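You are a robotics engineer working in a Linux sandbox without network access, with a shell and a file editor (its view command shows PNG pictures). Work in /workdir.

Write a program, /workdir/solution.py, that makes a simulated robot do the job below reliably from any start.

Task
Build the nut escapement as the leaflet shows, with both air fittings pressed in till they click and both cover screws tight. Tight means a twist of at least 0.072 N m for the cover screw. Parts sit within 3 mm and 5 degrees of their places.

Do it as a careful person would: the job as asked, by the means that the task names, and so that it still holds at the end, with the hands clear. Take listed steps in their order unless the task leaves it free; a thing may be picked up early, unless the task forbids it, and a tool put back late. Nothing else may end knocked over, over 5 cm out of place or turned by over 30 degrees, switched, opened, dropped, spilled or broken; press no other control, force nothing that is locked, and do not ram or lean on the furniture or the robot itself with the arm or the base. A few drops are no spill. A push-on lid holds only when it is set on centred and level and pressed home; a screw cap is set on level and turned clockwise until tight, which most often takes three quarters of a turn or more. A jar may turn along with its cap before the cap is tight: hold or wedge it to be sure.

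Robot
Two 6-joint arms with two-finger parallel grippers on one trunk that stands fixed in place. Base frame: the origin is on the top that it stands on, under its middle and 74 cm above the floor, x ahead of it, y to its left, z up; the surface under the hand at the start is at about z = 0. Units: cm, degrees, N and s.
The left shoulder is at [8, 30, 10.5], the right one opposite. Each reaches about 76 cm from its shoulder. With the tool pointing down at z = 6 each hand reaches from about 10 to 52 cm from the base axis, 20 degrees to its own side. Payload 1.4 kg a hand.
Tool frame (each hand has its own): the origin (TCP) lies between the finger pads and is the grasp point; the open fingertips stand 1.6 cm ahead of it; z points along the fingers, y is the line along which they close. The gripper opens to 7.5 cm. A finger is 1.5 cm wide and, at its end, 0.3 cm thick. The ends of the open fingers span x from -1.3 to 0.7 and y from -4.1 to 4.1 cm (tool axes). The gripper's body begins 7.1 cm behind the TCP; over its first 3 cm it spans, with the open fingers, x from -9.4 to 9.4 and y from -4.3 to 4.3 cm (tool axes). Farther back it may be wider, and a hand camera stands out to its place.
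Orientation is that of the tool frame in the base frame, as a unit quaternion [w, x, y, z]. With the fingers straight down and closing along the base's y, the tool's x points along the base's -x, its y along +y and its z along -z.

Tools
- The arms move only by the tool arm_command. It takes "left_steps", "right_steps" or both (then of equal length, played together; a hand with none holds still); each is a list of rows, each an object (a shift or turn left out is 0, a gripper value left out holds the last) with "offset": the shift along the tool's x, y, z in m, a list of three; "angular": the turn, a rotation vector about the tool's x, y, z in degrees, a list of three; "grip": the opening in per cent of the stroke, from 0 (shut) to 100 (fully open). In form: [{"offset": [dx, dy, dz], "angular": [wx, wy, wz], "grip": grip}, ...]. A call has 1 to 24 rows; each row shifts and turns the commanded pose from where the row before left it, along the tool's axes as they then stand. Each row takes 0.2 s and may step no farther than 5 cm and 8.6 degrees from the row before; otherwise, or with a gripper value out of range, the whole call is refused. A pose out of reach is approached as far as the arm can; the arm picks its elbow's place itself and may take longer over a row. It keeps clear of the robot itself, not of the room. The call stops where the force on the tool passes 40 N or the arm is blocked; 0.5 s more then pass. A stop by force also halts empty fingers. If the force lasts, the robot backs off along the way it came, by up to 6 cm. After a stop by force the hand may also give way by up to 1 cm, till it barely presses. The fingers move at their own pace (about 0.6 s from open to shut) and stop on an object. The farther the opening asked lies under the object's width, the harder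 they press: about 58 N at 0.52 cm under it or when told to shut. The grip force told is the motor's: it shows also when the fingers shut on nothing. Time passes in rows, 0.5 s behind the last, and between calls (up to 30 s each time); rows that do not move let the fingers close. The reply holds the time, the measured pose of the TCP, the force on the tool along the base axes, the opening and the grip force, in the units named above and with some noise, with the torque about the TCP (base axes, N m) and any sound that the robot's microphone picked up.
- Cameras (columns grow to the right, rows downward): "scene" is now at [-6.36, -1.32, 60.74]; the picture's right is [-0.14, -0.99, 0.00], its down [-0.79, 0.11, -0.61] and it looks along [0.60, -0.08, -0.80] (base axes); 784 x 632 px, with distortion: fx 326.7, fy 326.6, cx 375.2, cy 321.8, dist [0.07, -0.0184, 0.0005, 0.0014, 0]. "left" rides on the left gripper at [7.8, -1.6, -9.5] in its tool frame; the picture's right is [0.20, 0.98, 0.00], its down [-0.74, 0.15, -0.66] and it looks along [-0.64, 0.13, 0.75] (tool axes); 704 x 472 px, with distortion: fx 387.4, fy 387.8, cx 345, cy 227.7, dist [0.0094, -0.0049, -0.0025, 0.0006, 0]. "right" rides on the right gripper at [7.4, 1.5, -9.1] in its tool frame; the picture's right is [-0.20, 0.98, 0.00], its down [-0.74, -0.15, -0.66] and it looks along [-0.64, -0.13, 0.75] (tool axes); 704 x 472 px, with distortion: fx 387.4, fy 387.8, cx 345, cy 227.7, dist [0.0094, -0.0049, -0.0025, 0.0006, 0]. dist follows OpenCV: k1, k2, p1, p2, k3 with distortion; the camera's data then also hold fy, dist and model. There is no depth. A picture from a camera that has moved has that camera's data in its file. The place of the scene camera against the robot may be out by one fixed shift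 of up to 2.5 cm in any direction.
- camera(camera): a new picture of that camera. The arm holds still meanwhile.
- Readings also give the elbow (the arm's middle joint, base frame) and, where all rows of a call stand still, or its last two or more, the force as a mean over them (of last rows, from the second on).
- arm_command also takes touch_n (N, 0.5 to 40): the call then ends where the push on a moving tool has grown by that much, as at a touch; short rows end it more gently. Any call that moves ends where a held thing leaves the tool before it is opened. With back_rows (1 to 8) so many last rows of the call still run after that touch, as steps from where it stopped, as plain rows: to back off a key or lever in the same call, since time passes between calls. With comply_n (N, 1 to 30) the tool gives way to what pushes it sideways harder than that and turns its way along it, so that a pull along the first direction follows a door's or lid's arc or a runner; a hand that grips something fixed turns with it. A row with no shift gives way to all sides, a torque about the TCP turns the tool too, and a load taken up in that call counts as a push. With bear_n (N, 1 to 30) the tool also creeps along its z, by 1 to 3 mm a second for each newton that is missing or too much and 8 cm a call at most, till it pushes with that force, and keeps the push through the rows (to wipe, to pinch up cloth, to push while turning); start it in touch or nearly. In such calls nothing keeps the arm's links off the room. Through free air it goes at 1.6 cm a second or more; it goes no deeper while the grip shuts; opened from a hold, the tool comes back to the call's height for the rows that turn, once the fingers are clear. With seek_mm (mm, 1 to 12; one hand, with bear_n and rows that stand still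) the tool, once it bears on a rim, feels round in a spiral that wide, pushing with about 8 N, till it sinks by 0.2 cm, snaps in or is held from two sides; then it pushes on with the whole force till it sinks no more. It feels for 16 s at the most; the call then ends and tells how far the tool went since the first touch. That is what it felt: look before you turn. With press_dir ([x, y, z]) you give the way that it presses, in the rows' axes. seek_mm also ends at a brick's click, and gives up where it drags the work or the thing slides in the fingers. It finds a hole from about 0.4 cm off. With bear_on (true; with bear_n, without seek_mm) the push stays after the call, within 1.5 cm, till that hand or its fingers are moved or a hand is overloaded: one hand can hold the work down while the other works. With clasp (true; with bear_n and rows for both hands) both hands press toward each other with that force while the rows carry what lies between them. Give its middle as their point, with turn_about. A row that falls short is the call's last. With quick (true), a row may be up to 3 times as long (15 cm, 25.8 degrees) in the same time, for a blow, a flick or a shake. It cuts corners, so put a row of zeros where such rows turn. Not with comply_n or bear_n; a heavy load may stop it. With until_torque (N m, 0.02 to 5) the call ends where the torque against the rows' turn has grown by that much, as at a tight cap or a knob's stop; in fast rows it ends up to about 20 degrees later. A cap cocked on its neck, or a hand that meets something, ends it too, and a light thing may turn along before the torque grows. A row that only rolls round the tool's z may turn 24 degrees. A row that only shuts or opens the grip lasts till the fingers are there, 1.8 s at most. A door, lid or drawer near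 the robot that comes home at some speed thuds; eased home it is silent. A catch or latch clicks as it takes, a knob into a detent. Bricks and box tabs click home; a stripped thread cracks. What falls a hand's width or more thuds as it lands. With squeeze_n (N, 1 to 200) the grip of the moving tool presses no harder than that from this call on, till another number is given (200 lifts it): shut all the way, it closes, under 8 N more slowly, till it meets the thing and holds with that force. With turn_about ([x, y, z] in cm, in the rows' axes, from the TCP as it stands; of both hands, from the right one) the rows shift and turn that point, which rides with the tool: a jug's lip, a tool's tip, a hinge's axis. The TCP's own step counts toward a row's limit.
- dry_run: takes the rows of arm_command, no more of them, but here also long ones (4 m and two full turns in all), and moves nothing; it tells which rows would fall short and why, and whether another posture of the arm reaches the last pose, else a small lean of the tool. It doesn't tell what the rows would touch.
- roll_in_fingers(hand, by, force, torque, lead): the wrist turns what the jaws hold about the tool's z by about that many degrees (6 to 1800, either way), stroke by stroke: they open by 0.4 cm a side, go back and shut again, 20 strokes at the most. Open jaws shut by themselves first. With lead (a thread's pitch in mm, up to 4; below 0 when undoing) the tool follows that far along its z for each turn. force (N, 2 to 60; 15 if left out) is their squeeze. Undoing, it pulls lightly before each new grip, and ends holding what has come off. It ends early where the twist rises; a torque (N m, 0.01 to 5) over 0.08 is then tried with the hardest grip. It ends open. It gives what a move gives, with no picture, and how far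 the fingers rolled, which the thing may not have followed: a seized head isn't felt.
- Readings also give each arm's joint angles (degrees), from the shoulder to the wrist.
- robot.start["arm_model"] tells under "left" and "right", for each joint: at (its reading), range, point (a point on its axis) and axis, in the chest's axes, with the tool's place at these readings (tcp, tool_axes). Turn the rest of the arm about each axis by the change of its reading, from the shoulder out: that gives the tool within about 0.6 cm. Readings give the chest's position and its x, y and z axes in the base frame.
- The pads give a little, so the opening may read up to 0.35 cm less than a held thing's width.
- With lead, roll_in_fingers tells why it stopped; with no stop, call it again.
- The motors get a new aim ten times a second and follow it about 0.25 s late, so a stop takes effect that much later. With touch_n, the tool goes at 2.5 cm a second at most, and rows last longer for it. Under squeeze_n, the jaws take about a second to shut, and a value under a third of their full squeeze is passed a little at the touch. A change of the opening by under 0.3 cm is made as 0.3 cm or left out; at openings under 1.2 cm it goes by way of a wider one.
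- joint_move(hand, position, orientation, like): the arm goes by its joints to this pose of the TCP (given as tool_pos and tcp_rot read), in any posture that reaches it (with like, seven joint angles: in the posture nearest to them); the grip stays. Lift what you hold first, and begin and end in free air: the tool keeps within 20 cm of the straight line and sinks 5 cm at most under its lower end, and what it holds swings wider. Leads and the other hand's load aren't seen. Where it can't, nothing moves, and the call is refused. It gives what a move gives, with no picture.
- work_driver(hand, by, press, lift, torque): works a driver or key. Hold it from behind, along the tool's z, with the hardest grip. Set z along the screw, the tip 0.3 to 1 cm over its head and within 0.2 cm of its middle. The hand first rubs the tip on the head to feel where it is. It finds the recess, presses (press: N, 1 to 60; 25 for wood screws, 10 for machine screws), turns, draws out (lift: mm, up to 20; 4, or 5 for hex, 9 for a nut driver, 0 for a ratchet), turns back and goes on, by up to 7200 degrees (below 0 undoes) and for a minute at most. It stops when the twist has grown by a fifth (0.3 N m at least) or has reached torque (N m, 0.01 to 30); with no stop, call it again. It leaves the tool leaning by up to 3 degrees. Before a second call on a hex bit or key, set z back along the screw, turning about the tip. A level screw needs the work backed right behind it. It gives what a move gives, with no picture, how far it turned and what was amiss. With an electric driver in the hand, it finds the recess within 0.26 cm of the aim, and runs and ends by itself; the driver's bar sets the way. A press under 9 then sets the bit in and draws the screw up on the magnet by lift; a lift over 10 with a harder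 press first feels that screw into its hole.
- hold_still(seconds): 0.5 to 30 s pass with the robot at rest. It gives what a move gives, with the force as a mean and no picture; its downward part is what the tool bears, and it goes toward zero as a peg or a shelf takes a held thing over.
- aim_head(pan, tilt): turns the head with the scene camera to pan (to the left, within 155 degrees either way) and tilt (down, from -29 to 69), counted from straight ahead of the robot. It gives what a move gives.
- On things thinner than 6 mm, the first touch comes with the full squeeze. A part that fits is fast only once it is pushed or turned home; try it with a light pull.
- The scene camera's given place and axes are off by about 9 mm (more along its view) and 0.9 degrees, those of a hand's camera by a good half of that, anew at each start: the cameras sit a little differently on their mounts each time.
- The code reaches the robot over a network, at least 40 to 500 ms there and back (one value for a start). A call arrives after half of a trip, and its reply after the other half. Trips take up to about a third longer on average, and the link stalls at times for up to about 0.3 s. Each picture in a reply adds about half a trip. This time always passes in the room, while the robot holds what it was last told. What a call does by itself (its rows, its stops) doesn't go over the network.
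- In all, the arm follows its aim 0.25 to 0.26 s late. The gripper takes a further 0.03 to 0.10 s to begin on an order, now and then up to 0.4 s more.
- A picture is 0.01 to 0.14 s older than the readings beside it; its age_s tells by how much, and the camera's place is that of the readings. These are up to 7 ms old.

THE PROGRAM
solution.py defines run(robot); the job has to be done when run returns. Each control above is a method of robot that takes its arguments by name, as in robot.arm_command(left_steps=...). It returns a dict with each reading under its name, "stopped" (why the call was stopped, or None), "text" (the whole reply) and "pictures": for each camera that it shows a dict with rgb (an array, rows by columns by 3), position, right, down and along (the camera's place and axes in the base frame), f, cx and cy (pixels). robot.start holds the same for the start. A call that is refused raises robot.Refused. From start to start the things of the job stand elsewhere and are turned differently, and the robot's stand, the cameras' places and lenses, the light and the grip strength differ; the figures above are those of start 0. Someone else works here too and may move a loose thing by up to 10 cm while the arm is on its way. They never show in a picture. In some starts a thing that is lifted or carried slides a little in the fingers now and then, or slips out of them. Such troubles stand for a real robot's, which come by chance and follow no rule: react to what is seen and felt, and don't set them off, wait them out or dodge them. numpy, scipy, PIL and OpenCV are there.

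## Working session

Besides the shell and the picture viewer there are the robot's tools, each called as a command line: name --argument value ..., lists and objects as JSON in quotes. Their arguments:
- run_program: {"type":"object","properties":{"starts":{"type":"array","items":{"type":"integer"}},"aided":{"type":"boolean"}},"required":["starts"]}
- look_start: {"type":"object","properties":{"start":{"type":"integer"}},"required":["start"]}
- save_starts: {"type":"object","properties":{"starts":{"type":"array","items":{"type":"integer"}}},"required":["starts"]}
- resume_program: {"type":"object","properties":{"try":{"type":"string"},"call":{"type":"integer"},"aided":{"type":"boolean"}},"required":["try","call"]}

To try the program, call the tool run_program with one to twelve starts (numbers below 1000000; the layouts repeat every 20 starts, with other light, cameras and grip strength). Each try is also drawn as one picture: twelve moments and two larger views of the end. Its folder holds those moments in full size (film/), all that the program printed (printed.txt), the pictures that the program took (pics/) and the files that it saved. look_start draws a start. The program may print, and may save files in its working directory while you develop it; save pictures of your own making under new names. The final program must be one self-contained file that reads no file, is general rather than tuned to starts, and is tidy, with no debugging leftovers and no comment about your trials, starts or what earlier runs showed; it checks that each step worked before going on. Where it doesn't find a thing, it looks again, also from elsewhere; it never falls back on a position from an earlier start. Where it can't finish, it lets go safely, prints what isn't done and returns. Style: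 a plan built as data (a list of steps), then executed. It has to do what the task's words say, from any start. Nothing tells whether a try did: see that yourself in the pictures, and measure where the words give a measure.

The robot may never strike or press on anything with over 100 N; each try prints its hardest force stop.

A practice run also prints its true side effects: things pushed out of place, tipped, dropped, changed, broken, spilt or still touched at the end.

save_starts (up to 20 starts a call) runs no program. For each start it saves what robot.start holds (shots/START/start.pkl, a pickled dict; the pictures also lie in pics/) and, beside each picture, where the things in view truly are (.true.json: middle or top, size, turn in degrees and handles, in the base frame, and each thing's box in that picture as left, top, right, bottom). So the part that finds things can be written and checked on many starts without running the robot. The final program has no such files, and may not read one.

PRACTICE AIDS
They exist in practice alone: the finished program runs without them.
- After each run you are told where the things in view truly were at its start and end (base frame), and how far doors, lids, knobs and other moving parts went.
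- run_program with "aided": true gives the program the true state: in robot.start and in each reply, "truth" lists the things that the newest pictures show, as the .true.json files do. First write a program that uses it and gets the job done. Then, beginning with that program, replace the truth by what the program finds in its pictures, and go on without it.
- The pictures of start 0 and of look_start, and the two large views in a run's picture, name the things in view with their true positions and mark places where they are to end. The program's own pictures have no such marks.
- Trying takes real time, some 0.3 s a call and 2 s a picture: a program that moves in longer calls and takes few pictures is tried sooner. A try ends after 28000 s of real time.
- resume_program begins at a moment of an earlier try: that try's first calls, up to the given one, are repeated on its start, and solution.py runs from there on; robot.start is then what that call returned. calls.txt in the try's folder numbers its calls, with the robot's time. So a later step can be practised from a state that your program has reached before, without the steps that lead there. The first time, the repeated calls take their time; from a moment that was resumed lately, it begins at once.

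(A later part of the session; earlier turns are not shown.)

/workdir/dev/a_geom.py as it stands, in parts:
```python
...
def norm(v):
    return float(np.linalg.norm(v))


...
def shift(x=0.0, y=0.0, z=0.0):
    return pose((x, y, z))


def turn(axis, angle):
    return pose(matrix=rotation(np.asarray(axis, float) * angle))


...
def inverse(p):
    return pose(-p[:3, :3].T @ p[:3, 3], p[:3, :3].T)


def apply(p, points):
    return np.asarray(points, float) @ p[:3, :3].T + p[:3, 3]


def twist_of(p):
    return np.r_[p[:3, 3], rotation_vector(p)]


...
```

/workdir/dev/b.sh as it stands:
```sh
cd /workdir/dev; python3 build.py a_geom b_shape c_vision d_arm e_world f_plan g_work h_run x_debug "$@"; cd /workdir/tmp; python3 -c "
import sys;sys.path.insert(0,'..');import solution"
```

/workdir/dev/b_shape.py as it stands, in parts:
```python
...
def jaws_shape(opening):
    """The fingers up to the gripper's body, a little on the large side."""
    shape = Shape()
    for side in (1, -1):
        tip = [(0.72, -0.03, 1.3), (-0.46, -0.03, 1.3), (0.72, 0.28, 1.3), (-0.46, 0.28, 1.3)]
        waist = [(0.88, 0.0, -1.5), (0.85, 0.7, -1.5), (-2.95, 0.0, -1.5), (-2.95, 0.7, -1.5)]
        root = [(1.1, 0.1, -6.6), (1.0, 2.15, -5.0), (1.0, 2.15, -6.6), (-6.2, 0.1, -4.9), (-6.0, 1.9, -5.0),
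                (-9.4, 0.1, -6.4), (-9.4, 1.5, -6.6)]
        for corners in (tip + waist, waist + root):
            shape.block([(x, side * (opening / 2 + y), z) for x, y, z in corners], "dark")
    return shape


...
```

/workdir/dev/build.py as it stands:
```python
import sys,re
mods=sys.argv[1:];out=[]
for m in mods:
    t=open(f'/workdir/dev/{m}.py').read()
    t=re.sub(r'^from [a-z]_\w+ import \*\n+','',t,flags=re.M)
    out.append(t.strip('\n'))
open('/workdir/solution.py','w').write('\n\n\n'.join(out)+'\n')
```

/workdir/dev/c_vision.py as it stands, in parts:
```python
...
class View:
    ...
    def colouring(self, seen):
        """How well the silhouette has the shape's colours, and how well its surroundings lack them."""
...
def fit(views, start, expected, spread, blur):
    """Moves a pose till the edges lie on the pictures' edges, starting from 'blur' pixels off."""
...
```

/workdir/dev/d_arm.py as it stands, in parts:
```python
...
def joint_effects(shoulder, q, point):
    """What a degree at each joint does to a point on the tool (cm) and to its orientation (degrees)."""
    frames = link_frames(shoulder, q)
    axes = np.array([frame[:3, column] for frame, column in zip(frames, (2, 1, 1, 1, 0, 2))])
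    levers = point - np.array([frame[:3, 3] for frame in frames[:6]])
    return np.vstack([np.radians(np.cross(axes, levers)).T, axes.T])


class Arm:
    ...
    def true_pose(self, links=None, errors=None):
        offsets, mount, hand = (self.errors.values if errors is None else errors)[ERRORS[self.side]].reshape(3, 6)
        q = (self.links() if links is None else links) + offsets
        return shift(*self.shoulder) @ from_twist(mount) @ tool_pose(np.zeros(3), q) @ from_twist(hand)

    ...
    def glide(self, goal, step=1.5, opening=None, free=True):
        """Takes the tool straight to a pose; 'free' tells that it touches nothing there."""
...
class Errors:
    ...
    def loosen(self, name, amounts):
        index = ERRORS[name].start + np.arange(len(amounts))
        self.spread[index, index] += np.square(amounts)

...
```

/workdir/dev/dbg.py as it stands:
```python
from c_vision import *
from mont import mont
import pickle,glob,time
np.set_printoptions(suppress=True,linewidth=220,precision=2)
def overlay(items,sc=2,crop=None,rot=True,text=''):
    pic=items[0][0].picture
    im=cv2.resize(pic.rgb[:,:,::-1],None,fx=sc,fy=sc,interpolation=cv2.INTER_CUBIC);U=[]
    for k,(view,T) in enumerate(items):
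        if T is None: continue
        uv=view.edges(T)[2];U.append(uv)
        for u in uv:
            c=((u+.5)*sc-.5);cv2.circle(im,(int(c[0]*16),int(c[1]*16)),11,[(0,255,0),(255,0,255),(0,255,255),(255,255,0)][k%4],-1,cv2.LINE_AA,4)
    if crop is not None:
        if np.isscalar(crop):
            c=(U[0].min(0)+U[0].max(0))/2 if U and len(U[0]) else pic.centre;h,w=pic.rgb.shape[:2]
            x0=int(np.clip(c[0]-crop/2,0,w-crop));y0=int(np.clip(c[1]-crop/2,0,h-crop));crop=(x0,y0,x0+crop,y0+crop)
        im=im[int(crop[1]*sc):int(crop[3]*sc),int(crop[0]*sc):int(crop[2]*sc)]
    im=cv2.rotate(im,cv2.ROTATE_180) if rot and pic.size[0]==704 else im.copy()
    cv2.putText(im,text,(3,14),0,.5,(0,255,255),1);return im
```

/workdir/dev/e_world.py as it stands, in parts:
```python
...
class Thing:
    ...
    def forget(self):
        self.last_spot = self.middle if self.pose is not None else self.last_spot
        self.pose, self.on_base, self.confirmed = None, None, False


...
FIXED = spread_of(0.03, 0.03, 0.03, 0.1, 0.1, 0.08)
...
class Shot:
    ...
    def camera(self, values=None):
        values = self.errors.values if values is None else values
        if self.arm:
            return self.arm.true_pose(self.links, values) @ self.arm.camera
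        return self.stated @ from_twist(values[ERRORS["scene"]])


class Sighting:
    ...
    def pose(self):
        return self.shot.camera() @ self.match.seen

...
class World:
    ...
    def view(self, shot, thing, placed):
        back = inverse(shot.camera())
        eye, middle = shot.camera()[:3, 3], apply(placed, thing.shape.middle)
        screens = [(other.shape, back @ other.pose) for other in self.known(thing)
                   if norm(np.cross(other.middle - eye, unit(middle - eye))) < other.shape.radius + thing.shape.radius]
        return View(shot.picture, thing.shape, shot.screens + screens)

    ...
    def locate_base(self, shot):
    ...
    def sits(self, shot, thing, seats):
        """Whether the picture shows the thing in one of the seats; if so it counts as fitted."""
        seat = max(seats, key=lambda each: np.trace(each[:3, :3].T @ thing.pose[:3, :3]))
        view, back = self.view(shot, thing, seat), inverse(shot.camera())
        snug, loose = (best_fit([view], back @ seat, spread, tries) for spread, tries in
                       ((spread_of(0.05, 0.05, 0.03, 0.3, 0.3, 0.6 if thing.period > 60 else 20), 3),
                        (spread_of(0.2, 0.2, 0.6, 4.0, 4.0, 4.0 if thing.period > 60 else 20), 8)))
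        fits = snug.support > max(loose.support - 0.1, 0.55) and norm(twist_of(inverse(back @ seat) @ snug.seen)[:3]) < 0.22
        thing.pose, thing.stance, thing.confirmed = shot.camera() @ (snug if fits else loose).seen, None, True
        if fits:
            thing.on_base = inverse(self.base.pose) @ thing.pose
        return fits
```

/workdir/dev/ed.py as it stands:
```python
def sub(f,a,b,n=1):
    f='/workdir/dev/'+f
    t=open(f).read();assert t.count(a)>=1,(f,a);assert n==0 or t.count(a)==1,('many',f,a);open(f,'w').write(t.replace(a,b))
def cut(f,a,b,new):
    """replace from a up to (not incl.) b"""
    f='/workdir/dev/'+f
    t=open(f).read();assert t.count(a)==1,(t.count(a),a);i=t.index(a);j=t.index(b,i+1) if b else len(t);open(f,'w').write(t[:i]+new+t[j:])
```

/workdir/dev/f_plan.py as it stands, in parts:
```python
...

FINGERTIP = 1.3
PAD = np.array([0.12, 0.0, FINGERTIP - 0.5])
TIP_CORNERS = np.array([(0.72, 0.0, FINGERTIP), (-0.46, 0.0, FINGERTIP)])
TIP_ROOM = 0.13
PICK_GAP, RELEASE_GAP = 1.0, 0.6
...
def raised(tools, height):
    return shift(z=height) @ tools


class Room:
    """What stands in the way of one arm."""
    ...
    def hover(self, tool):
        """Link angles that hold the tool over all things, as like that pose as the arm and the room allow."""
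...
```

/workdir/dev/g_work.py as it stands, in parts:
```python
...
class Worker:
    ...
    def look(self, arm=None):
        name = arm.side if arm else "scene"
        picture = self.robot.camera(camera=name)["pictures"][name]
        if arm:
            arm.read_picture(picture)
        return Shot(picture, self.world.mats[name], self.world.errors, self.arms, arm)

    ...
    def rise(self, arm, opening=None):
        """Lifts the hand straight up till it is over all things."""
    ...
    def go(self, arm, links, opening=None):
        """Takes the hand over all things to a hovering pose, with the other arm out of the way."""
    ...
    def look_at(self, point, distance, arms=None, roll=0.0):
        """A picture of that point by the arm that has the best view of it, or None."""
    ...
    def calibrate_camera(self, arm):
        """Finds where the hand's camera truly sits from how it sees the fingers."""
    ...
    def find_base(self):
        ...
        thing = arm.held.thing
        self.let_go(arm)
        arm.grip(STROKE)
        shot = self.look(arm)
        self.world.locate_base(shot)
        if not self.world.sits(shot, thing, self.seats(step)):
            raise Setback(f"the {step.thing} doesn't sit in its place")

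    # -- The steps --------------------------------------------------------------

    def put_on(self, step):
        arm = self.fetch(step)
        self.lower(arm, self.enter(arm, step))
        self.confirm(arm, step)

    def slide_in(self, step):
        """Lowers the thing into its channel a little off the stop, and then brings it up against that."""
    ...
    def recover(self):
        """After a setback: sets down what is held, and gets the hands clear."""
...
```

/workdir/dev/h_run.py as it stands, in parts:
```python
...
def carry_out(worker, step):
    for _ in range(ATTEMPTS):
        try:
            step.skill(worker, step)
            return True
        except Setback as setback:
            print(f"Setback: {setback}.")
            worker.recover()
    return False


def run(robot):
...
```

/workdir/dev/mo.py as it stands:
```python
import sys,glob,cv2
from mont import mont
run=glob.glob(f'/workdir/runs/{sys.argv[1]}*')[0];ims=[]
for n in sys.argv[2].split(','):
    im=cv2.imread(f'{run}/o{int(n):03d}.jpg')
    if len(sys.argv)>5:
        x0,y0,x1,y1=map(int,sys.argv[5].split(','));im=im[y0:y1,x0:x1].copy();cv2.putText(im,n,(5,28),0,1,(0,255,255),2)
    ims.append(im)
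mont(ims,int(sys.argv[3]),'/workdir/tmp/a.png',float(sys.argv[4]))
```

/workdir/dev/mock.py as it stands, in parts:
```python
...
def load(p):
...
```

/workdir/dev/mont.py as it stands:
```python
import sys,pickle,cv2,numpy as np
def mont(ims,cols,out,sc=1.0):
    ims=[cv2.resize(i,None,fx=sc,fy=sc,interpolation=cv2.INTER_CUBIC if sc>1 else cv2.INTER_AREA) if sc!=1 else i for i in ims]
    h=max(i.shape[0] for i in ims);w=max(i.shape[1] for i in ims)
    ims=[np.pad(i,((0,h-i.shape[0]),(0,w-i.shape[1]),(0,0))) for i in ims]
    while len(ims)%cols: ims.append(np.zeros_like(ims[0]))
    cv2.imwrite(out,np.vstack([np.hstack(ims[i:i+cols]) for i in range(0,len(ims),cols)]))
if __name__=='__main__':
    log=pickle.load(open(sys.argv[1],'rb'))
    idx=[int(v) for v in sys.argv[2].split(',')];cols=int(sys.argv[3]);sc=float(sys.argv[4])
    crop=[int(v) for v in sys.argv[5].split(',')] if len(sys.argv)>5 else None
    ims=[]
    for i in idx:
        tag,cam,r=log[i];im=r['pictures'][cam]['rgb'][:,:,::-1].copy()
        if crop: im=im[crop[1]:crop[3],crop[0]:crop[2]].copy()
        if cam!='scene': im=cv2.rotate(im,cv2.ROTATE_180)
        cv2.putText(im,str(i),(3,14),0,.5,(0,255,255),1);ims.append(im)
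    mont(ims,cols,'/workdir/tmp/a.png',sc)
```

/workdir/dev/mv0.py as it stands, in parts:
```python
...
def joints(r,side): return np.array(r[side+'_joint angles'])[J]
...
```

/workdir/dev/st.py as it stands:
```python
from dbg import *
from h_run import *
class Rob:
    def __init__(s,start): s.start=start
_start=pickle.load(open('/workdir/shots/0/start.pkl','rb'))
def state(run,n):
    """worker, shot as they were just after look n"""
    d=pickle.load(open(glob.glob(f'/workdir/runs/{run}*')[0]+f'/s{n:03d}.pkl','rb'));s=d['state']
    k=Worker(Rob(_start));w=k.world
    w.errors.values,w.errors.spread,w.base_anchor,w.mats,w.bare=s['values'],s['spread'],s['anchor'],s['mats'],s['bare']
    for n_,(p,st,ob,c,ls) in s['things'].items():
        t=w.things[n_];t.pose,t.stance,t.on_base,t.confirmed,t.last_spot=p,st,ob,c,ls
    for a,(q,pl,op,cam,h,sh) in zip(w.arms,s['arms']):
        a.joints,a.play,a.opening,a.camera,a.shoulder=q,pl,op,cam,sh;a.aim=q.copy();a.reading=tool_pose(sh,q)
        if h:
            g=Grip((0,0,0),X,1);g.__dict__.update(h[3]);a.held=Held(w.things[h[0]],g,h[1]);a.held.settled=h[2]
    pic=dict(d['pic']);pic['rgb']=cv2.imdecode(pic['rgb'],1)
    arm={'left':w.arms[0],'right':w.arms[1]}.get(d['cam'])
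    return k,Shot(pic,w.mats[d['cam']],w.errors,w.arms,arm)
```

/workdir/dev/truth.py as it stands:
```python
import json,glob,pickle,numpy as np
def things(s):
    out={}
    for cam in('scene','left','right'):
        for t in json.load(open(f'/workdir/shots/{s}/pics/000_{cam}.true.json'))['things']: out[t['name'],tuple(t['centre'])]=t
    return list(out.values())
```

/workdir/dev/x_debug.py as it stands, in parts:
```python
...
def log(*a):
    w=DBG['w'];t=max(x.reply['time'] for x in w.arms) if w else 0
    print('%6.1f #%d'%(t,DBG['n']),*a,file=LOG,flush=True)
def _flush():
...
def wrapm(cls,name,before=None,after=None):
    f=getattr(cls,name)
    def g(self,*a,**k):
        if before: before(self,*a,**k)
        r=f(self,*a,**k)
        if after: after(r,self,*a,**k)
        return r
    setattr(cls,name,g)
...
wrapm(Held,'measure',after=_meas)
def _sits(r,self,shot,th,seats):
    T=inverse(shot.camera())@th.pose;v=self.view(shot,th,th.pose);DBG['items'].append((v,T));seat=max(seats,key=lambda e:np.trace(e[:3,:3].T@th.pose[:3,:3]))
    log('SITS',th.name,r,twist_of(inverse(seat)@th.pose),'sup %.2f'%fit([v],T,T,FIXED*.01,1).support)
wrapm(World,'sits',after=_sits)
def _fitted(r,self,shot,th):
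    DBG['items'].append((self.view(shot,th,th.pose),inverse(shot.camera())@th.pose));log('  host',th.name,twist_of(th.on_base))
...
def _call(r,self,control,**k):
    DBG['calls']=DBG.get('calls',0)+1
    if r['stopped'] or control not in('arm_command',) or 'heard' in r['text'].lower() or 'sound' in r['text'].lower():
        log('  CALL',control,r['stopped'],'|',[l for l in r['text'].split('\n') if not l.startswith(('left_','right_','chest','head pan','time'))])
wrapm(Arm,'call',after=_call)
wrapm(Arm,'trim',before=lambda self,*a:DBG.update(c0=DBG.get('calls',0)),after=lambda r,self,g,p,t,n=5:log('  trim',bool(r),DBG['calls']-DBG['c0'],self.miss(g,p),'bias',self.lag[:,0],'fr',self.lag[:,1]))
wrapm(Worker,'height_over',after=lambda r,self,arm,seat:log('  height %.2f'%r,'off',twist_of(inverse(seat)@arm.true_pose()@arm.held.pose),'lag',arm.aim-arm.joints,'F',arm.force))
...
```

View /workdir/tmp/a.png

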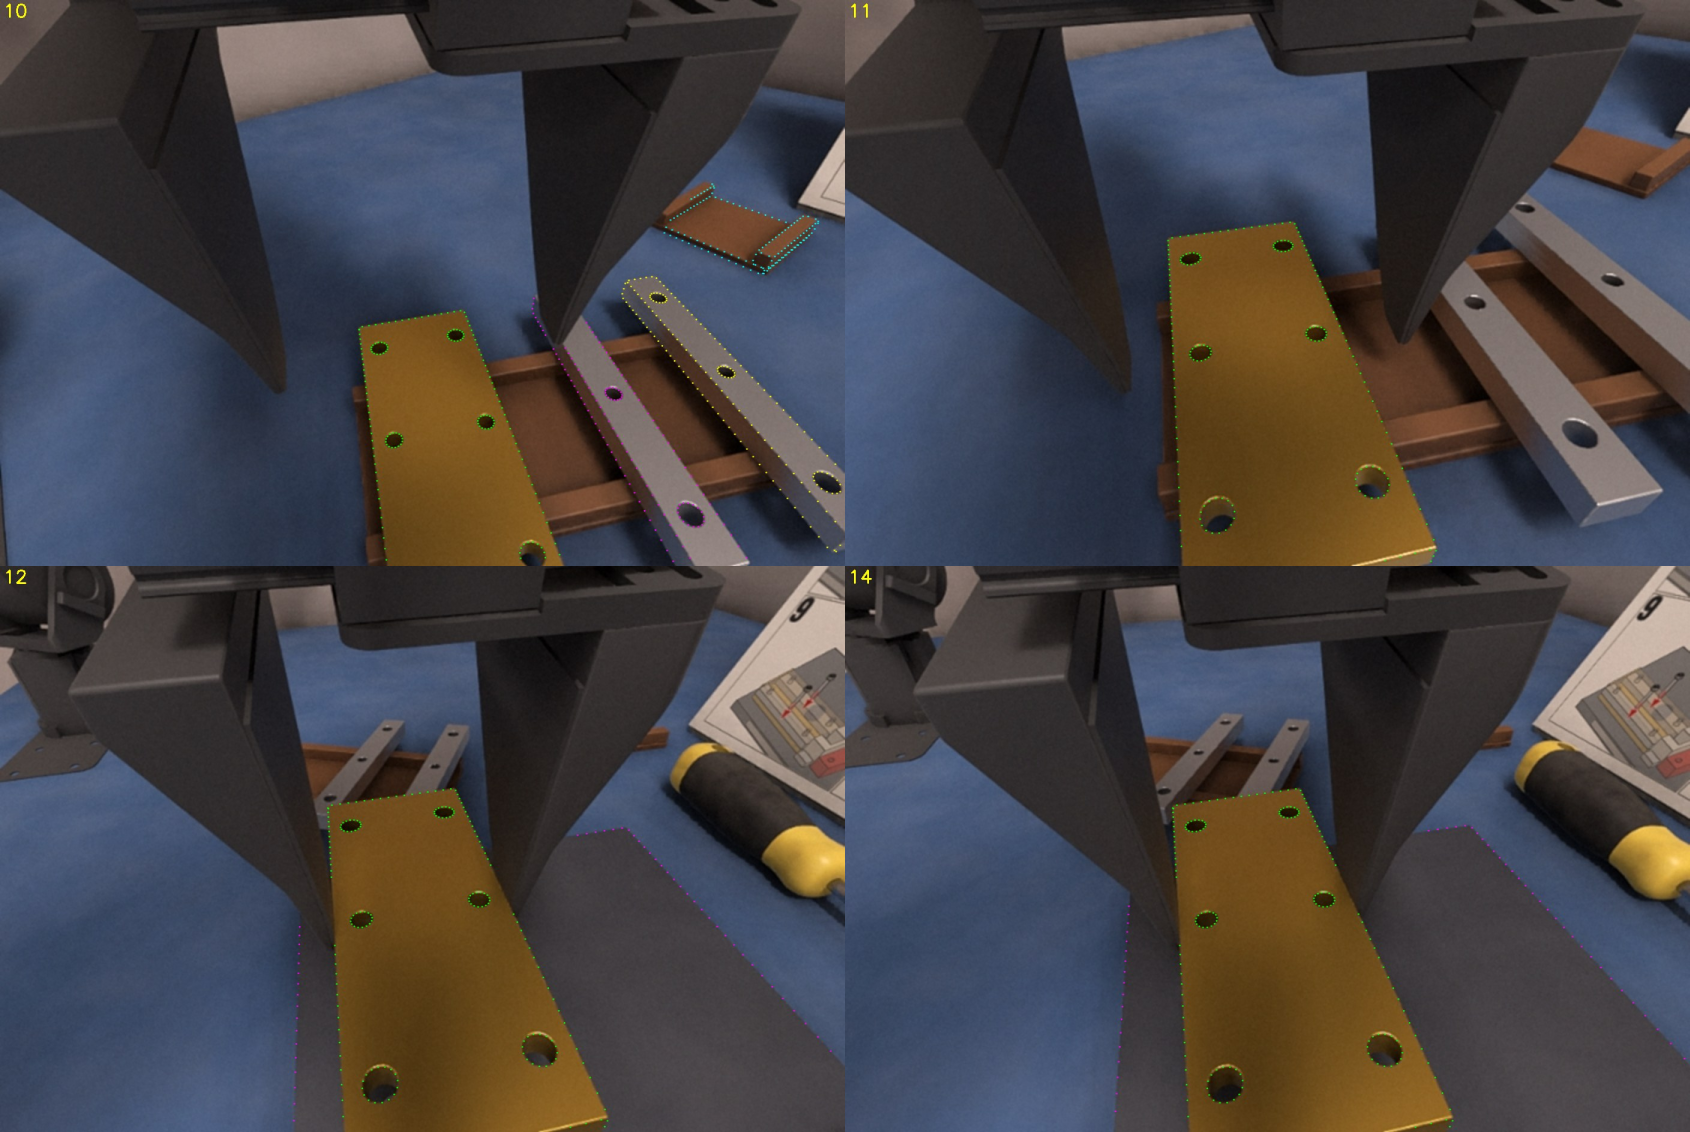

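```bash
cd /workdir/runs/012_start21 && ls film; sed -n 36,62p calls.txt | tr '\n' ';'; cd /workdir/dev; python3 mo.py 012 15,16 2 0.6
```

```text
00_0s.png
01_12s.png
02_29s.png
03_49s.png
04_87s.png
05_99s.png
06_117s.png
07_133s.png
08_154s.png
09_175s.png
10_200s.png
11_235s.png
36 96.1 s arm_command;37 98.6 s arm_command;38 99.7 s arm_command;39 99.8 s camera;40 101.4 s arm_command;41 102.7 s arm_command;42 104.0 s arm_command;43 104.2 s camera;44 105.7 s arm_command;45 107.0 s arm_command;46 108.3 s arm_command;47 109.6 s arm_command;48 110.9 s arm_command;49 111.0 s camera;50 112.6 s arm_command;51 113.9 s arm_command;52 115.2 s arm_command;53 117.3 s arm_command;54 118.6 s arm_command;55 119.9 s arm_command;56 122.4 s arm_command;57 123.5 s arm_command;58 124.8 s arm_command;59 126.2 s arm_command;60 127.2 s joint_move;61 129.3 s arm_command;62 129.5 s camera;
```

View /workdir/tmp/a.png

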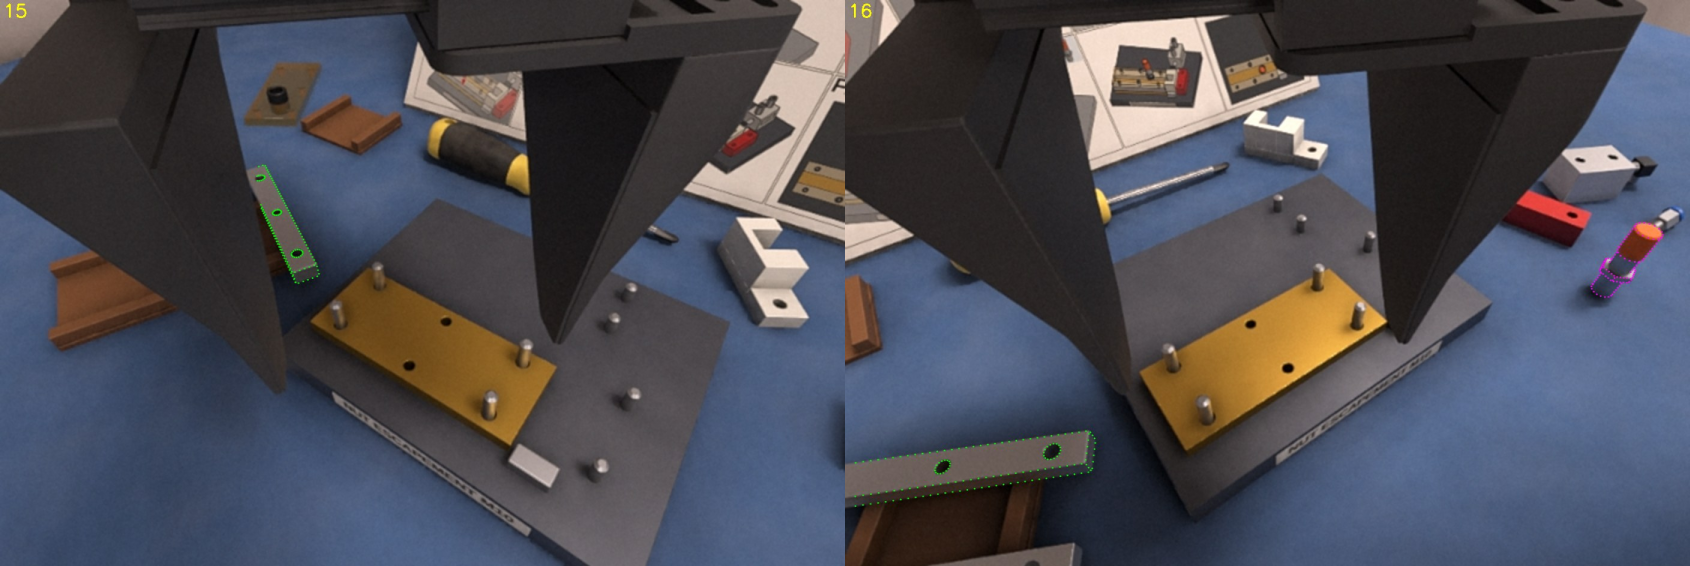

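```bash
cd /workdir/dev && cat > p7.py <<'E'
def run(robot):
    k=Worker(robot);w=k.world
    for a in k.arms: k.calibrate_camera(a)
    k.find_base()
    a=k.arms[1];out=[]
    for tip,op in ((0,2.0),(25,2.0),(-20,2.0)):
        P=w.base.pose@shift(-2.5,3.5,1.8);az=math.degrees(math.atan2(*(P[:3,3]-a.shoulder)[1::-1]))
        R=(turn(Z,az)@turn(Y,180-tip))[:3,:3]
        goal=pose(P[:3,3]-R@np.array([0.1,0,1.3]),R)
        k.go(a,Room(w,a).hover(goal),op);a.glide(raised(goal,1.5),opening=op)
        w.locate_base(k.look(a))
        for h in (1.0,.8,.6,.45,.3,.15,0,-.2,-.5,-1,-1.5,-2):
            a.glide(raised(goal,h),free=h>.7);T=a.true_pose()
            low=apply(inverse(w.base.pose)@T,TIP_CORNERS)[:,2]-1.8
            log('h',h,'tips',low,'lag',a.aim-a.joints,'F',a.force,'M',a.reply['right_moment'])
            out.append((a.aim.copy(),a.joints.copy(),a.force,a.reply['right_moment'],a.reading))
            if h in(-.2,-2):
                w.errors.loosen('right',[.3]*6);w.locate_base(k.look(a));log('   seen tips',apply(inverse(w.base.pose)@a.true_pose(),TIP_CORNERS)[:,2]-1.8)
        a.glide(raised(goal,1.5),free=False);k.rise(a)
    pickle.dump(out,open('touch.pkl','wb'));_flush()
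E
sh b.sh p7
```

```text
(no output)
```

run_program --starts '[21]' --aided true

```text
start 21: the program ran to its end; ended at 117 s after 79 calls; force stops 0; side effects: none; picture: runs/013_start21/film.png
truly, at the start (base frame, cm): brass wear plate middle [22.8, 14.8, 1.6], turned -117.0 degrees; track rail middle [28.6, 11.8, 1.7], turned -117.0 degrees; track rail middle [32.7, 9.7, 1.7], turned -117.0 degrees; amber cover middle [47.7, 25.3, 0.9], turned -147.0 degrees; white shuttle middle [46.3, -18.5, 1.4], turned 123.0 degrees; red guide middle [28.8, -27.6, 0.9], turned 108.0 degrees; air cylinder middle [28.5, -35.4, 1.4], turned -27.0 degrees; orange sensor middle [22.3, -25.5, 2.6], turned -42.0 degrees; air fitting middle [21.0, -39.0, 0.6], turned -126.0 degrees; air fitting middle [23.2, -34.6, 0.6], turned 87.0 degrees; cover screw middle [45.2, -32.3, 2.4], turned -94.0 degrees; cover screw middle [44.9, -36.6, 2.4], turned -94.0 degrees; fitting stand middle [38.0, -31.5, 1.2], turned -90.0 degrees; screw holder middle [45.0, -34.5, 1.3], turned -94.0 degrees; cover rest middle [46.5, 15.5, 0.6], turned -90.0 degrees; plate rest middle [26.8, 12.7, 0.6], turned -117.0 degrees
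truly, at the end (base frame, cm): brass wear plate middle [22.8, 14.8, 1.6], turned -117.0 degrees; track rail middle [28.6, 11.8, 1.7], turned -117.0 degrees; track rail middle [32.7, 9.7, 1.7], turned -117.0 degrees; amber cover middle [47.7, 25.3, 0.9], turned -147.0 degrees; white shuttle middle [46.3, -18.5, 1.4], turned 123.0 degrees; red guide middle [28.8, -27.6, 0.9], turned 108.0 degrees; air cylinder middle [28.5, -35.4, 1.4], turned -27.0 degrees; orange sensor middle [22.3, -25.5, 2.6], turned -42.0 degrees; air fitting middle [21.0, -39.0, 0.6], turned -126.0 degrees; air fitting middle [23.2, -34.6, 0.6], turned 87.0 degrees; cover screw middle [45.2, -32.3, 2.4], turned -94.0 degrees; escapement base middle [32.8, -7.7, 2.2], turned -90.0 degrees; bench screwdriver middle [47.3, -3.1, 1.5], turned -91.0 degrees; plate rest middle [26.8, 12.7, 0.6], turned -117.0 degrees; cover rest middle [46.5, 15.5, 0.6], turned -90.0 degrees; leaflet middle [62.6, -6.7, 13.3], turned -88.0 degrees
```

```bash
cd /workdir/runs/013_start21 && tail -48 log.txt | cut -c8-170
```

```text
#10 h 0.6 tips [0.71 0.71] lag [-0.28  1.21  0.45 -0.34 -0.29  0.69] F [-0.7  0.1  0.5] M [-0.06, -0.01, 0.04]
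#10 h 0.45 tips [0.52 0.52] lag [ 0.46  1.12  0.55 -0.44  0.45 -0.89] F [ 0.3 -1.2  2.6] M [0.03, 0.01, -0.07]
#10 h 0.3 tips [0.56 0.56] lag [ 0.4  -0.6   0.75 -0.67 -0.35 -0.87] F [1.1 0.9 0.4] M [-0.03, 0.03, -0.04]
#10 h 0.15 tips [0.28 0.28] lag [ 0.38  1.13  0.66 -0.56  0.44 -0.88] F [ 0.3 -0.1  1.1] M [0.0, 0.04, -0.05]
#10 h 0 tips [0.31 0.32] lag [ 0.37 -0.64  0.97 -0.7  -0.31 -0.89] F [2.3 1.5 0.4] M [-0.04, 0.03, 0.0]
#10 h -0.2 tips [0.18 0.18] lag [ 0.34  1.23  1.1  -0.9   0.46 -0.77] F [2.1 1.1 5.4] M [0.02, -0.01, -0.04]
#11   base [ 0.04  0.06  0.    0.15 -0.01  0.06] sup 0.84 in 0.98 out 0.94 vis 0.31 n 182 sd [0.008, 0.008, 0.012]
#11    seen tips [0.18 0.18]
#11 h -0.5 tips [0.22 0.22] lag [-0.42 -0.47  1.6  -1.57 -0.27 -0.8 ] F [4.  4.2 4.1] M [-0.11, -0.05, -0.06]
#11 h -1 tips [0.11 0.11] lag [-0.45  1.54  2.28 -2.49  0.55 -0.82] F [1.6 3.3 9.8] M [-0.07, -0.06, -0.02]
#11 h -1.5 tips [0.07 0.08] lag [-0.46  1.94  2.71 -3.18  0.48  0.58] F [ 2.6  3.5 12.4] M [-0.15, 0.01, 0.13]
#11 h -2 tips [0.06 0.07] lag [-0.44  2.61  2.79 -3.56 -0.24 -1.05] F [ 2.   3.2 14.7] M [-0.22, -0.02, -0.04]
#12   base [-0.04 -0.06 -0.11 -0.12  0.05 -0.01] sup 0.85 in 0.98 out 0.94 vis 0.31 n 182 sd [0.008, 0.008, 0.011]
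#12    seen tips [0.17 0.18]
#13   base [ 0.01 -0.    0.13  0.38 -0.15 -0.27] sup 0.82 in 0.99 out 0.75 vis 0.37 n 214 sd [0.006, 0.008, 0.008]
#13 h 1.0 tips [0.87 1.37] lag [-0.48 -0.99  0.93 -0.99 -0.47 -0.74] F [2.3 3.3 0.7] M [-0.03, 0.05, -0.06]
#13 h 0.8 tips [0.39 0.89] lag [ 0.22  1.06  0.31 -0.32  0.34  0.67] F [ 1.8 -0.2  2.6] M [-0.07, 0.05, 0.11]
#13 h 0.6 tips [0.35 0.85] lag [ 0.23  0.95 -1.16  0.76 -0.41 -0.9 ] F [-3.8 -3.8 -0.6] M [0.06, -0.08, -0.03]
#13 h 0.45 tips [0.17 0.67] lag [ 0.25  1.1   0.38 -0.52  0.34 -0.54] F [ 0.2 -0.2  5.7] M [-0.04, 0.04, -0.08]
#13 h 0.3 tips [0.16 0.66] lag [ 0.23  1.19  0.39 -0.82  0.22  0.65] F [-0.8  0.5  4.6] M [-0.07, 0.03, 0.03]
#13 h 0.15 tips [0.16 0.66] lag [ 0.21  1.35  0.77 -1.14 -0.53 -0.84] F [ 0.7 -0.4  7.3] M [-0.08, 0.04, -0.06]
#13 h 0 tips [0.14 0.64] lag [ 0.18  1.42  0.99 -1.4  -0.54  0.62] F [ 1.1 -1.6  7.3] M [-0.11, 0.04, 0.01]
#13 h -0.2 tips [0.11 0.61] lag [-0.33  1.56  1.24 -1.8  -0.19 -0.8 ] F [-4.1 -0.7  9.1] M [-0.16, -0.04, -0.11]
#14   base [ 0.05  0.01 -0.02  0.05 -0.12 -0.1 ] sup 0.83 in 0.99 out 0.50 vis 0.38 n 215 sd [0.006, 0.008, 0.007]
#14    seen tips [0.15 0.65]
#14 h -0.5 tips [0.13 0.63] lag [ 0.33  1.77  1.71 -2.46  0.59  0.62] F [-1.3 -1.4  9.9] M [-0.19, 0.07, 0.02]
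#14 h -1 tips [0.08 0.58] lag [ 0.24  2.19  2.28 -3.43  0.44 -0.85] F [-2.  -1.8 14.2] M [-0.2, 0.15, -0.11]
#14 h -1.5 tips [0.07 0.58] lag [ 0.22  2.97  2.38 -3.89  0.35  0.62] F [-1.5 -1.4 15.5] M [-0.26, 0.06, -0.03]
#14 h -2 tips [0.04 0.55] lag [ 0.21  3.63  2.66 -4.65  0.37 -0.84] F [-3.1 -2.9 17.8] M [-0.25, 0.06, -0.1]
#15   base [-0.01 -0.02 -0.09  0.02 -0.1  -0.08] sup 0.83 in 0.99 out 0.50 vis 0.38 n 215 sd [0.006, 0.008, 0.007]
#15    seen tips [0.14 0.65]
#16   base [ 0.07 -0.09  0.26 -0.17  0.07  0.02] sup 0.85 in 0.98 out 0.91 vis 0.31 n 184 sd [0.008, 0.008, 0.014]
#16 h 1.0 tips [0.96 0.74] lag [ 0.4   1.17  0.37 -0.18 -0.33  0.61] F [-1.7 -2.3 -0.1] M [-0.01, -0.01, 0.04]
#16 h 0.8 tips [1.02 0.81] lag [ 0.36  1.4  -1.11 -0.16  0.49 -0.84] F [-4.2 -3.2  0. ] M [-0.02, 0.06, -0.03]
#16 h 0.6 tips [0.54 0.3 ] lag [ 0.33  0.91  0.56 -0.56  0.54 -0.89] F [-3.2 -2.3  0.1] M [-0.01, 0.02, -0.04]
#16 h 0.45 tips [0.6  0.38] lag [-0.49  0.99 -0.33 -0.18  0.45 -0.72] F [-6.2 -4.3 -0.8] M [0.03, -0.01, -0.01]
#16 h 0.3 tips [0.5  0.27] lag [-0.34 -1.24  1.37 -0.91 -0.22  0.55] F [ 1.7  1.6 -0.1] M [-0.01, -0.02, 0.04]
#16 h 0.15 tips [0.42 0.18] lag [ 0.26  1.08  1.2  -0.84  0.26 -0.71] F [3.6 2.5 5.5] M [-0.01, -0.03, -0.04]
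#16 h 0 tips [0.45 0.21] lag [ 0.25  1.52 -0.84  0.63 -0.48  0.65] F [-1.1 -2.6  1.7] M [0.02, -0.01, 0.04]
#16 h -0.2 tips [0.4  0.16] lag [-0.43  1.84 -1.03  0.68 -0.38 -0.68] F [-5.  -3.6  1.4] M [-0.03, -0.1, -0.02]
#17   base [ 0.01 -0.06 -0.01 -0.29  0.04 -0.08] sup 0.85 in 0.98 out 0.91 vis 0.33 n 196 sd [0.007, 0.007, 0.013]
#17    seen tips [0.45 0.21]
#17 h -0.5 tips [0.42 0.18] lag [-0.47  2.31 -1.03  0.66 -0.55  0.47] F [-3.8 -2.2  2.6] M [-0.02, -0.09, 0.07]
#17 h -1 tips [0.4  0.16] lag [-0.43  3.14 -1.27  0.61 -0.46 -0.92] F [-6.6 -3.5  3.5] M [-0.06, -0.1, -0.04]
#17 h -1.5 tips [0.38 0.13] lag [ 0.29  3.18 -0.26 -0.43 -0.4  -0.76] F [-6.1 -4.3  5.6] M [-0.06, -0.15, -0.05]
#17 h -2 tips [0.3  0.06] lag [ 0.3   4.01 -0.57 -1.57 -0.39  0.6 ] F [-6.4 -6.   7. ] M [0.06, -0.24, 0.09]
#18   base [-0.13  0.08 -0.16  0.1   0.11 -0.13] sup 0.85 in 0.97 out 0.91 vis 0.33 n 197 sd [0.007, 0.007, 0.013]
#18    seen tips [0.46 0.21]
```

```bash
cd /workdir/dev && cat > t21.py <<'E'
from st import *
D=pickle.load(open('../runs/013_start21/touch.pkl','rb'));sh=np.array([6,-30,10.5])
T=[];L=[]
for aim,q,F,M,R in D:
    J=joint_effects(sh,q,R[:3,3]) # cm/deg, deg/deg
    Jm=np.vstack([J[:3]*0.01*180/np.pi,J[3:]])
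    T.append(-Jm.T@np.r_[F,M]);L.append(aim-q)
T=np.array(T);L=np.array(L)
for j in range(6):
    A=np.c_[L[:,j],np.ones(len(L))];c,*_=np.linalg.lstsq(A,T[:,j],rcond=None);print(j,c,'res',np.std(T[:,j]-A@c).round(3),'lag sd',L[:,j].std().round(2))
A=np.c_[L,np.ones(len(L))]
print(np.linalg.lstsq(A,T,rcond=None)[0].T)
print(np.c_[L,T][::3])
E
python3 t21.py
```

```text
0 [ 0.69 -0.04] res 0.225 lag sd 0.35
1 [0.82 0.51] res 1.638 lag sd 1.17
2 [1.33 0.04] res 0.693 lag sd 1.19
3 [-0.31 -0.6 ] res 0.798 lag sd 1.34
4 [ 0.03 -0.02] res 0.126 lag sd 0.41
5 [0.08 0.01] res 0.042 lag sd 0.68
[[ 0.74 -0.02  0.02  0.02 -0.14  0.05  0.01]
 [-0.    0.72  0.95 -0.4  -0.39 -0.05 -0.38]
 [ 0.1   0.15  1.22 -0.16 -0.35  0.08 -0.25]
 [ 0.2  -0.35  0.67  0.1  -0.13  0.11 -0.06]
 [-0.26 -0.01  0.    0.01  0.11 -0.05 -0.  ]
 [ 0.06 -0.01 -0.01 -0.01  0.    0.08  0.02]]
[[-0.42  1.42 -1.5  -0.11 -0.4  -0.96 -0.22 -0.68 -1.68 -1.35  0.05 -0.06]
 [ 0.46  1.12  0.55 -0.44  0.45 -0.89  0.51  0.95  0.42 -0.21 -0.15 -0.02]
 [ 0.37 -0.64  0.97 -0.7  -0.31 -0.89  0.13  0.29  0.79  0.6  -0.06  0.01]
 [-0.45  1.54  2.28 -2.49  0.55 -0.82 -0.58  3.93  3.01  0.45  0.21 -0.1 ]
 [-0.48 -0.99  0.93 -0.99 -0.47 -0.74 -0.36  0.43  1.38  0.9   0.16 -0.11]
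 [ 0.25  1.1   0.38 -0.52  0.34 -0.54  0.19  2.05  1.69  0.35 -0.07 -0.06]
 [ 0.18  1.42  0.99 -1.4  -0.54  0.62  0.74  2.58  2.08  0.37 -0.34  0.11]
 [ 0.24  2.19  2.28 -3.43  0.44 -0.85  0.15  4.81  3.23  0.12 -0.07 -0.08]
 [ 0.4   1.17  0.37 -0.18 -0.33  0.61  0.22 -0.22 -0.66 -0.63 -0.14  0.07]
 [-0.49  0.99 -0.33 -0.18  0.45 -0.72 -0.25 -0.79 -1.85 -1.64  0.11 -0.03]
 [ 0.25  1.52 -0.84  0.63 -0.48  0.65  0.47  0.48 -0.28 -0.7  -0.21  0.1 ]
 [-0.43  3.14 -1.27  0.61 -0.46 -0.92 -0.56  0.83 -1.08 -1.94  0.15 -0.12]]
```

```bash
cd /workdir/dev && python3 -c "
from truth import *
for t in things(1)[:3]: print(t)
"; python3 - <<'E'
import pickle
d=pickle.load(open('/workdir/runs/007_start21/log.pkl','rb'));print([t for t in d['truth'] if 'base' in t['name']])
E
```

```text
{'name': 'brass wear plate', 'centre': [22.8, 14.8, 1.6], 'size': [12.0, 4.8, 0.8], 'yaw': -117.0, 'tilt': 0, 'foot_top_z': [1.2, 2.0]}
{'name': 'track rail', 'centre': [28.6, 11.8, 1.7], 'size': [12.0, 1.5, 1.0], 'yaw': -117.0, 'tilt': 0, 'foot_top_z': [1.2, 2.2]}
{'name': 'track rail', 'centre': [32.7, 9.7, 1.7], 'size': [12.0, 1.5, 1.0], 'yaw': -117.0, 'tilt': 0, 'foot_top_z': [1.2, 2.2]}
[{'name': 'escapement base', 'centre': [32.8, -7.8, 2.2], 'size': [19.5, 15.5, 4.3], 'yaw': -90.0, 'tilt': 0, 'foot_top_z': [0.0, 4.3]}]
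```

```bash
cd /workdir/dev && python3 - <<'E'
from ed import *
sub('f_plan.py','FINGERTIP = 1.3\n','FINGERTIP = 1.47\n')
sub('f_plan.py','FINGERTIP - 0.5])','FINGERTIP - 0.55])')
sub('f_plan.py','TIP_ROOM = 0.13','TIP_ROOM = 0.1')
sub('b_shape.py','tip = [(0.72, -0.03, 1.3), (-0.46, -0.03, 1.3), (0.72, 0.28, 1.3), (-0.46, 0.28, 1.3)]','tip = [(0.72, -0.03, 1.45), (-0.46, -0.03, 1.45), (0.72, 0.28, 1.45), (-0.46, 0.28, 1.45)]')
sub('g_work.py','''    # -- The steps ---''','''    def seated(self, step):
        """Looks whether a thing that was lost or let go near its seat has ended in it."""
        thing, seats = self.world.things[step.thing], self.seats(step)
        spot = thing.last_spot if thing.pose is None else thing.middle
        shot = spot is not None and norm((spot - seats[0, :3, 3])[:2]) < 5 and self.look_at(seats[0, :3, 3], 18.0)
        return bool(shot) and self.world.locate_base(shot) and self.world.sits(shot, thing, seats)

    # -- The steps ---''')
cut('e_world.py','''        seat = max(seats, key=lambda each: np.trace(each''','''        view, back = self.view(shot, thing, seat)''','''        seat = seats[0] if thing.pose is None else max(seats, key=lambda each: np.trace(each[:3, :3].T @ thing.pose[:3, :3]))
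''')
sub('e_world.py','''        if fits:
            thing.on_base = inverse(self.base.pose) @ thing.pose
        return fits''','''        if fits:
            thing.on_base = inverse(self.base.pose) @ thing.pose
        elif loose.support < 0.7 or view.colouring(loose.seen)[0] < 0.5:
            thing.forget()
        return fits''')
sub('h_run.py','''            worker.recover()
''','''            worker.recover()
            if worker.seated(step):
                return True
''')
cut('x_debug.py','def _sits(',"wrapm(World,'sits'",'''def _sits(r,self,shot,th,seats):
    if th.pose is None: return log('SITS',th.name,r)
    T=inverse(shot.camera())@th.pose;v=self.view(shot,th,th.pose);DBG['items'].append((v,T));seat=max(seats,key=lambda e:np.trace(e[:3,:3].T@th.pose[:3,:3]))
    log('SITS',th.name,r,twist_of(inverse(seat)@th.pose),'sup %.2f'%fit([v],T,T,FIXED*.01,1).support)
''')
sub('x_debug.py',"""[l for l in r['text'].split('\\n') if not l.startswith(('left_','right_','chest','head pan','time'))]""","""[l for l in r['text'].split('\\n') if not l.startswith(('left','right','chest','head pan','time','stopped'))]""")
sub('x_debug.py',"'bias',self.lag[:,0],'fr',self.lag[:,1]))","*(('bias',self.lag[:,0],'fr',self.lag[:,1]) if not r else ())))")
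E
sh b.sh
```

```text
(no output)
```

run_program --starts '[20,22,24]' --aided true

```text
start 20: the program ran to its end; ended at 108 s after 36 calls; force stops 0; side effects: none; picture: runs/014_start20/film.png
truly, at the start (base frame, cm): brass wear plate middle [17.9, 16.2, 1.6], turned -98.0 degrees; track rail middle [24.3, 15.3, 1.7], turned -98.0 degrees; track rail middle [28.9, 14.7, 1.7], turned -98.0 degrees; amber cover middle [42.0, 30.3, 0.9], turned -54.0 degrees; white shuttle middle [19.1, 2.0, 1.4], turned 161.0 degrees; red guide middle [23.4, -27.8, 0.9], turned 132.0 degrees; air cylinder middle [26.1, -44.0, 1.4], turned -31.0 degrees; orange sensor middle [44.5, -17.3, 2.6], turned -162.0 degrees; air fitting middle [21.3, -20.1, 0.6], turned 36.0 degrees; air fitting middle [53.6, -32.5, 0.6], turned -136.0 degrees; cover screw middle [45.5, -25.2, 2.4], turned -88.0 degrees; cover screw middle [45.6, -29.6, 2.4], turned -88.0 degrees; fitting stand middle [38.0, -31.5, 1.2], turned -90.0 degrees; screw holder middle [45.6, -27.4, 1.3], turned -88.0 degrees; cover rest middle [38.3, 21.3, 0.6], turned -100.0 degrees; plate rest middle [22.4, 15.6, 0.6], turned -98.0 degrees
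truly, at the end (base frame, cm): brass wear plate middle [17.9, 16.2, 1.6], turned -98.0 degrees; track rail middle [24.3, 15.3, 1.7], turned -98.0 degrees; track rail middle [28.9, 14.7, 1.7], turned -98.0 degrees; amber cover middle [42.0, 30.3, 0.9], turned -54.0 degrees; white shuttle middle [19.1, 2.0, 1.4], turned 161.0 degrees; red guide middle [23.4, -27.8, 0.9], turned 132.0 degrees; air cylinder middle [26.1, -44.0, 1.4], turned -31.0 degrees; orange sensor middle [44.5, -17.3, 2.6], turned -162.0 degrees; air fitting middle [21.3, -20.1, 0.6], turned 36.0 degrees; air fitting middle [53.6, -32.5, 0.6], turned -136.0 degrees; cover screw middle [45.5, -25.2, 2.4], turned -88.0 degrees; cover screw middle [45.6, -29.6, 2.4], turned -88.0 degrees; fitting stand middle [38.0, -31.5, 1.2], turned -90.0 degrees; screw holder middle [45.6, -27.4, 1.3], turned -88.0 degrees; plate rest middle [22.4, 15.6, 0.6], turned -98.0 degrees; cover rest middle [38.3, 21.3, 0.6], turned -100.0 degrees
Setback: no grasp fits the plate where it lies.
Setback: no grasp fits the plate where it lies.
Not done: plate, first rail, second rail, guide, shuttle, cylinder, cover, sensor.
fitted 0 pics 13 cpu 43

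start 22: the program ran to its end; ended at 292 s after 174 calls; force stops 0; side effects: none; picture: runs/014_start22/film.png
truly, at the start (base frame, cm): brass wear plate middle [25.2, 20.4, 1.6], turned -89.0 degrees; track rail middle [31.7, 20.6, 1.7], turned -89.0 degrees; track rail middle [36.3, 20.6, 1.7], turned -89.0 degrees; amber cover middle [44.0, 14.9, 1.8], turned -92.0 degrees; white shuttle middle [33.2, -40.2, 1.4], turned -141.0 degrees; red guide middle [12.4, -21.4, 0.9], turned -47.0 degrees; air cylinder middle [15.7, 1.8, 1.4], turned 81.0 degrees; orange sensor middle [26.7, -21.3, 2.6], turned 105.0 degrees; air fitting middle [17.4, -28.6, 0.6], turned -117.0 degrees; air fitting middle [19.0, -18.8, 0.6], turned -5.0 degrees; cover screw middle [47.4, -23.0, 2.4], turned -101.0 degrees; cover screw middle [46.6, -27.3, 2.4], turned -101.0 degrees; fitting stand middle [38.0, -26.5, 1.2], turned -90.0 degrees; screw holder middle [47.0, -25.2, 1.3], turned -101.0 degrees; cover rest middle [46.4, 20.1, 0.6], turned -97.0 degrees; plate rest middle [29.7, 20.5, 0.6], turned -89.0 degrees
truly, at the end (base frame, cm): brass wear plate middle [29.5, 0.0, 2.2], turned -90.0 degrees; track rail middle [31.1, 0.0, 3.1], turned -90.0 degrees; track rail middle [27.9, 0.0, 3.1], turned -90.0 degrees; amber cover middle [44.0, 14.9, 1.8], turned -92.0 degrees; white shuttle middle [33.2, -40.2, 1.4], turned -141.0 degrees; red guide middle [12.4, -21.4, 0.9], turned -47.0 degrees; air cylinder middle [15.7, 1.8, 1.4], turned 81.0 degrees; orange sensor middle [26.7, -21.3, 2.6], turned 105.0 degrees; air fitting middle [17.4, -28.6, 0.6], turned -117.0 degrees; air fitting middle [19.0, -18.8, 0.6], turned -5.0 degrees; cover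 screw middle [47.4, -23.0, 2.4], turned -101.0 degrees; cover screw middle [46.6, -27.3, 2.4], turned -101.0 degrees; fitting stand middle [38.0, -26.5, 1.2], turned -90.0 degrees; plate rest middle [29.7, 20.5, 0.6], turned -89.0 degrees; screw holder middle [47.0, -25.2, 1.3], turned -101.0 degrees; cover rest middle [46.4, 20.1, 0.6], turned -97.0 degrees
Setback: the left arm was stopped.
Setback: the fingers missed the guide.
Not done: guide, shuttle, cylinder, cover, sensor.
fitted 3 pics 32 cpu 50

start 24: the program ran to its end; ended at 568 s after 377 calls; force stops 0; side effects: none; picture: runs/014_start24/film.png
truly, at the start (base frame, cm): brass wear plate middle [21.6, 37.4, 1.6], turned -121.0 degrees; track rail middle [27.1, 34.0, 1.7], turned -121.0 degrees; track rail middle [31.1, 31.6, 1.7], turned -121.0 degrees; amber cover middle [51.3, 41.4, 0.9], turned -172.0 degrees; white shuttle middle [17.9, -11.9, 1.4], turned -147.0 degrees; red guide middle [17.9, 2.2, 0.9], turned -156.0 degrees; air cylinder middle [35.5, -27.6, 1.4], turned 104.0 degrees; orange sensor middle [29.2, -4.7, 2.6], turned 155.0 degrees; air fitting middle [34.1, -5.3, 0.6], turned -75.0 degrees; air fitting middle [28.4, -27.5, 0.6], turned -142.0 degrees; cover screw middle [45.9, -8.5, 2.4], turned -77.0 degrees; cover screw middle [46.9, -12.8, 2.4], turned -77.0 degrees; cover rest middle [44.5, 34.6, 0.6], turned -96.0 degrees; bench screwdriver middle [47.2, 17.8, 1.5], turned -86.0 degrees; plate rest middle [25.4, 35.0, 0.6], turned -121.0 degrees; fitting stand middle [37.6, -12.7, 1.2], turned -86.0 degrees
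truly, at the end (base frame, cm): brass wear plate middle [29.5, 15.0, 2.2], turned 90.0 degrees; track rail middle [27.9, 15.0, 3.1], turned 90.0 degrees; amber cover middle [29.5, 15.0, 4.5], turned -90.0 degrees; white shuttle middle [30.8, 7.7, 3.2], turned -90.0 degrees; red guide middle [30.3, 5.5, 2.7], turned -90.0 degrees; air cylinder middle [36.1, 7.7, 3.2], turned -90.0 degrees; orange sensor middle [29.5, 12.4, 6.3], turned 150.0 degrees; air fitting middle [34.1, -5.3, 0.6], turned -75.0 degrees; air fitting middle [28.4, -27.5, 0.6], turned -142.0 degrees; cover screw middle [45.9, -8.5, 2.4], turned -77.0 degrees; cover screw middle [46.9, -12.8, 2.4], turned -77.0 degrees; plate rest middle [25.4, 35.0, 0.6], turned -121.0 degrees; cover rest middle [44.5, 34.6, 0.6], turned -96.0 degrees; escapement base middle [32.8, 12.2, 2.2], turned -90.0 degrees; fitting stand middle [37.6, -12.7, 1.2], turned -86.0 degrees; bench screwdriver middle [47.2, 17.8, 1.5], turned -86.0 degrees
fitted 8 pics 56 cpu 71
```

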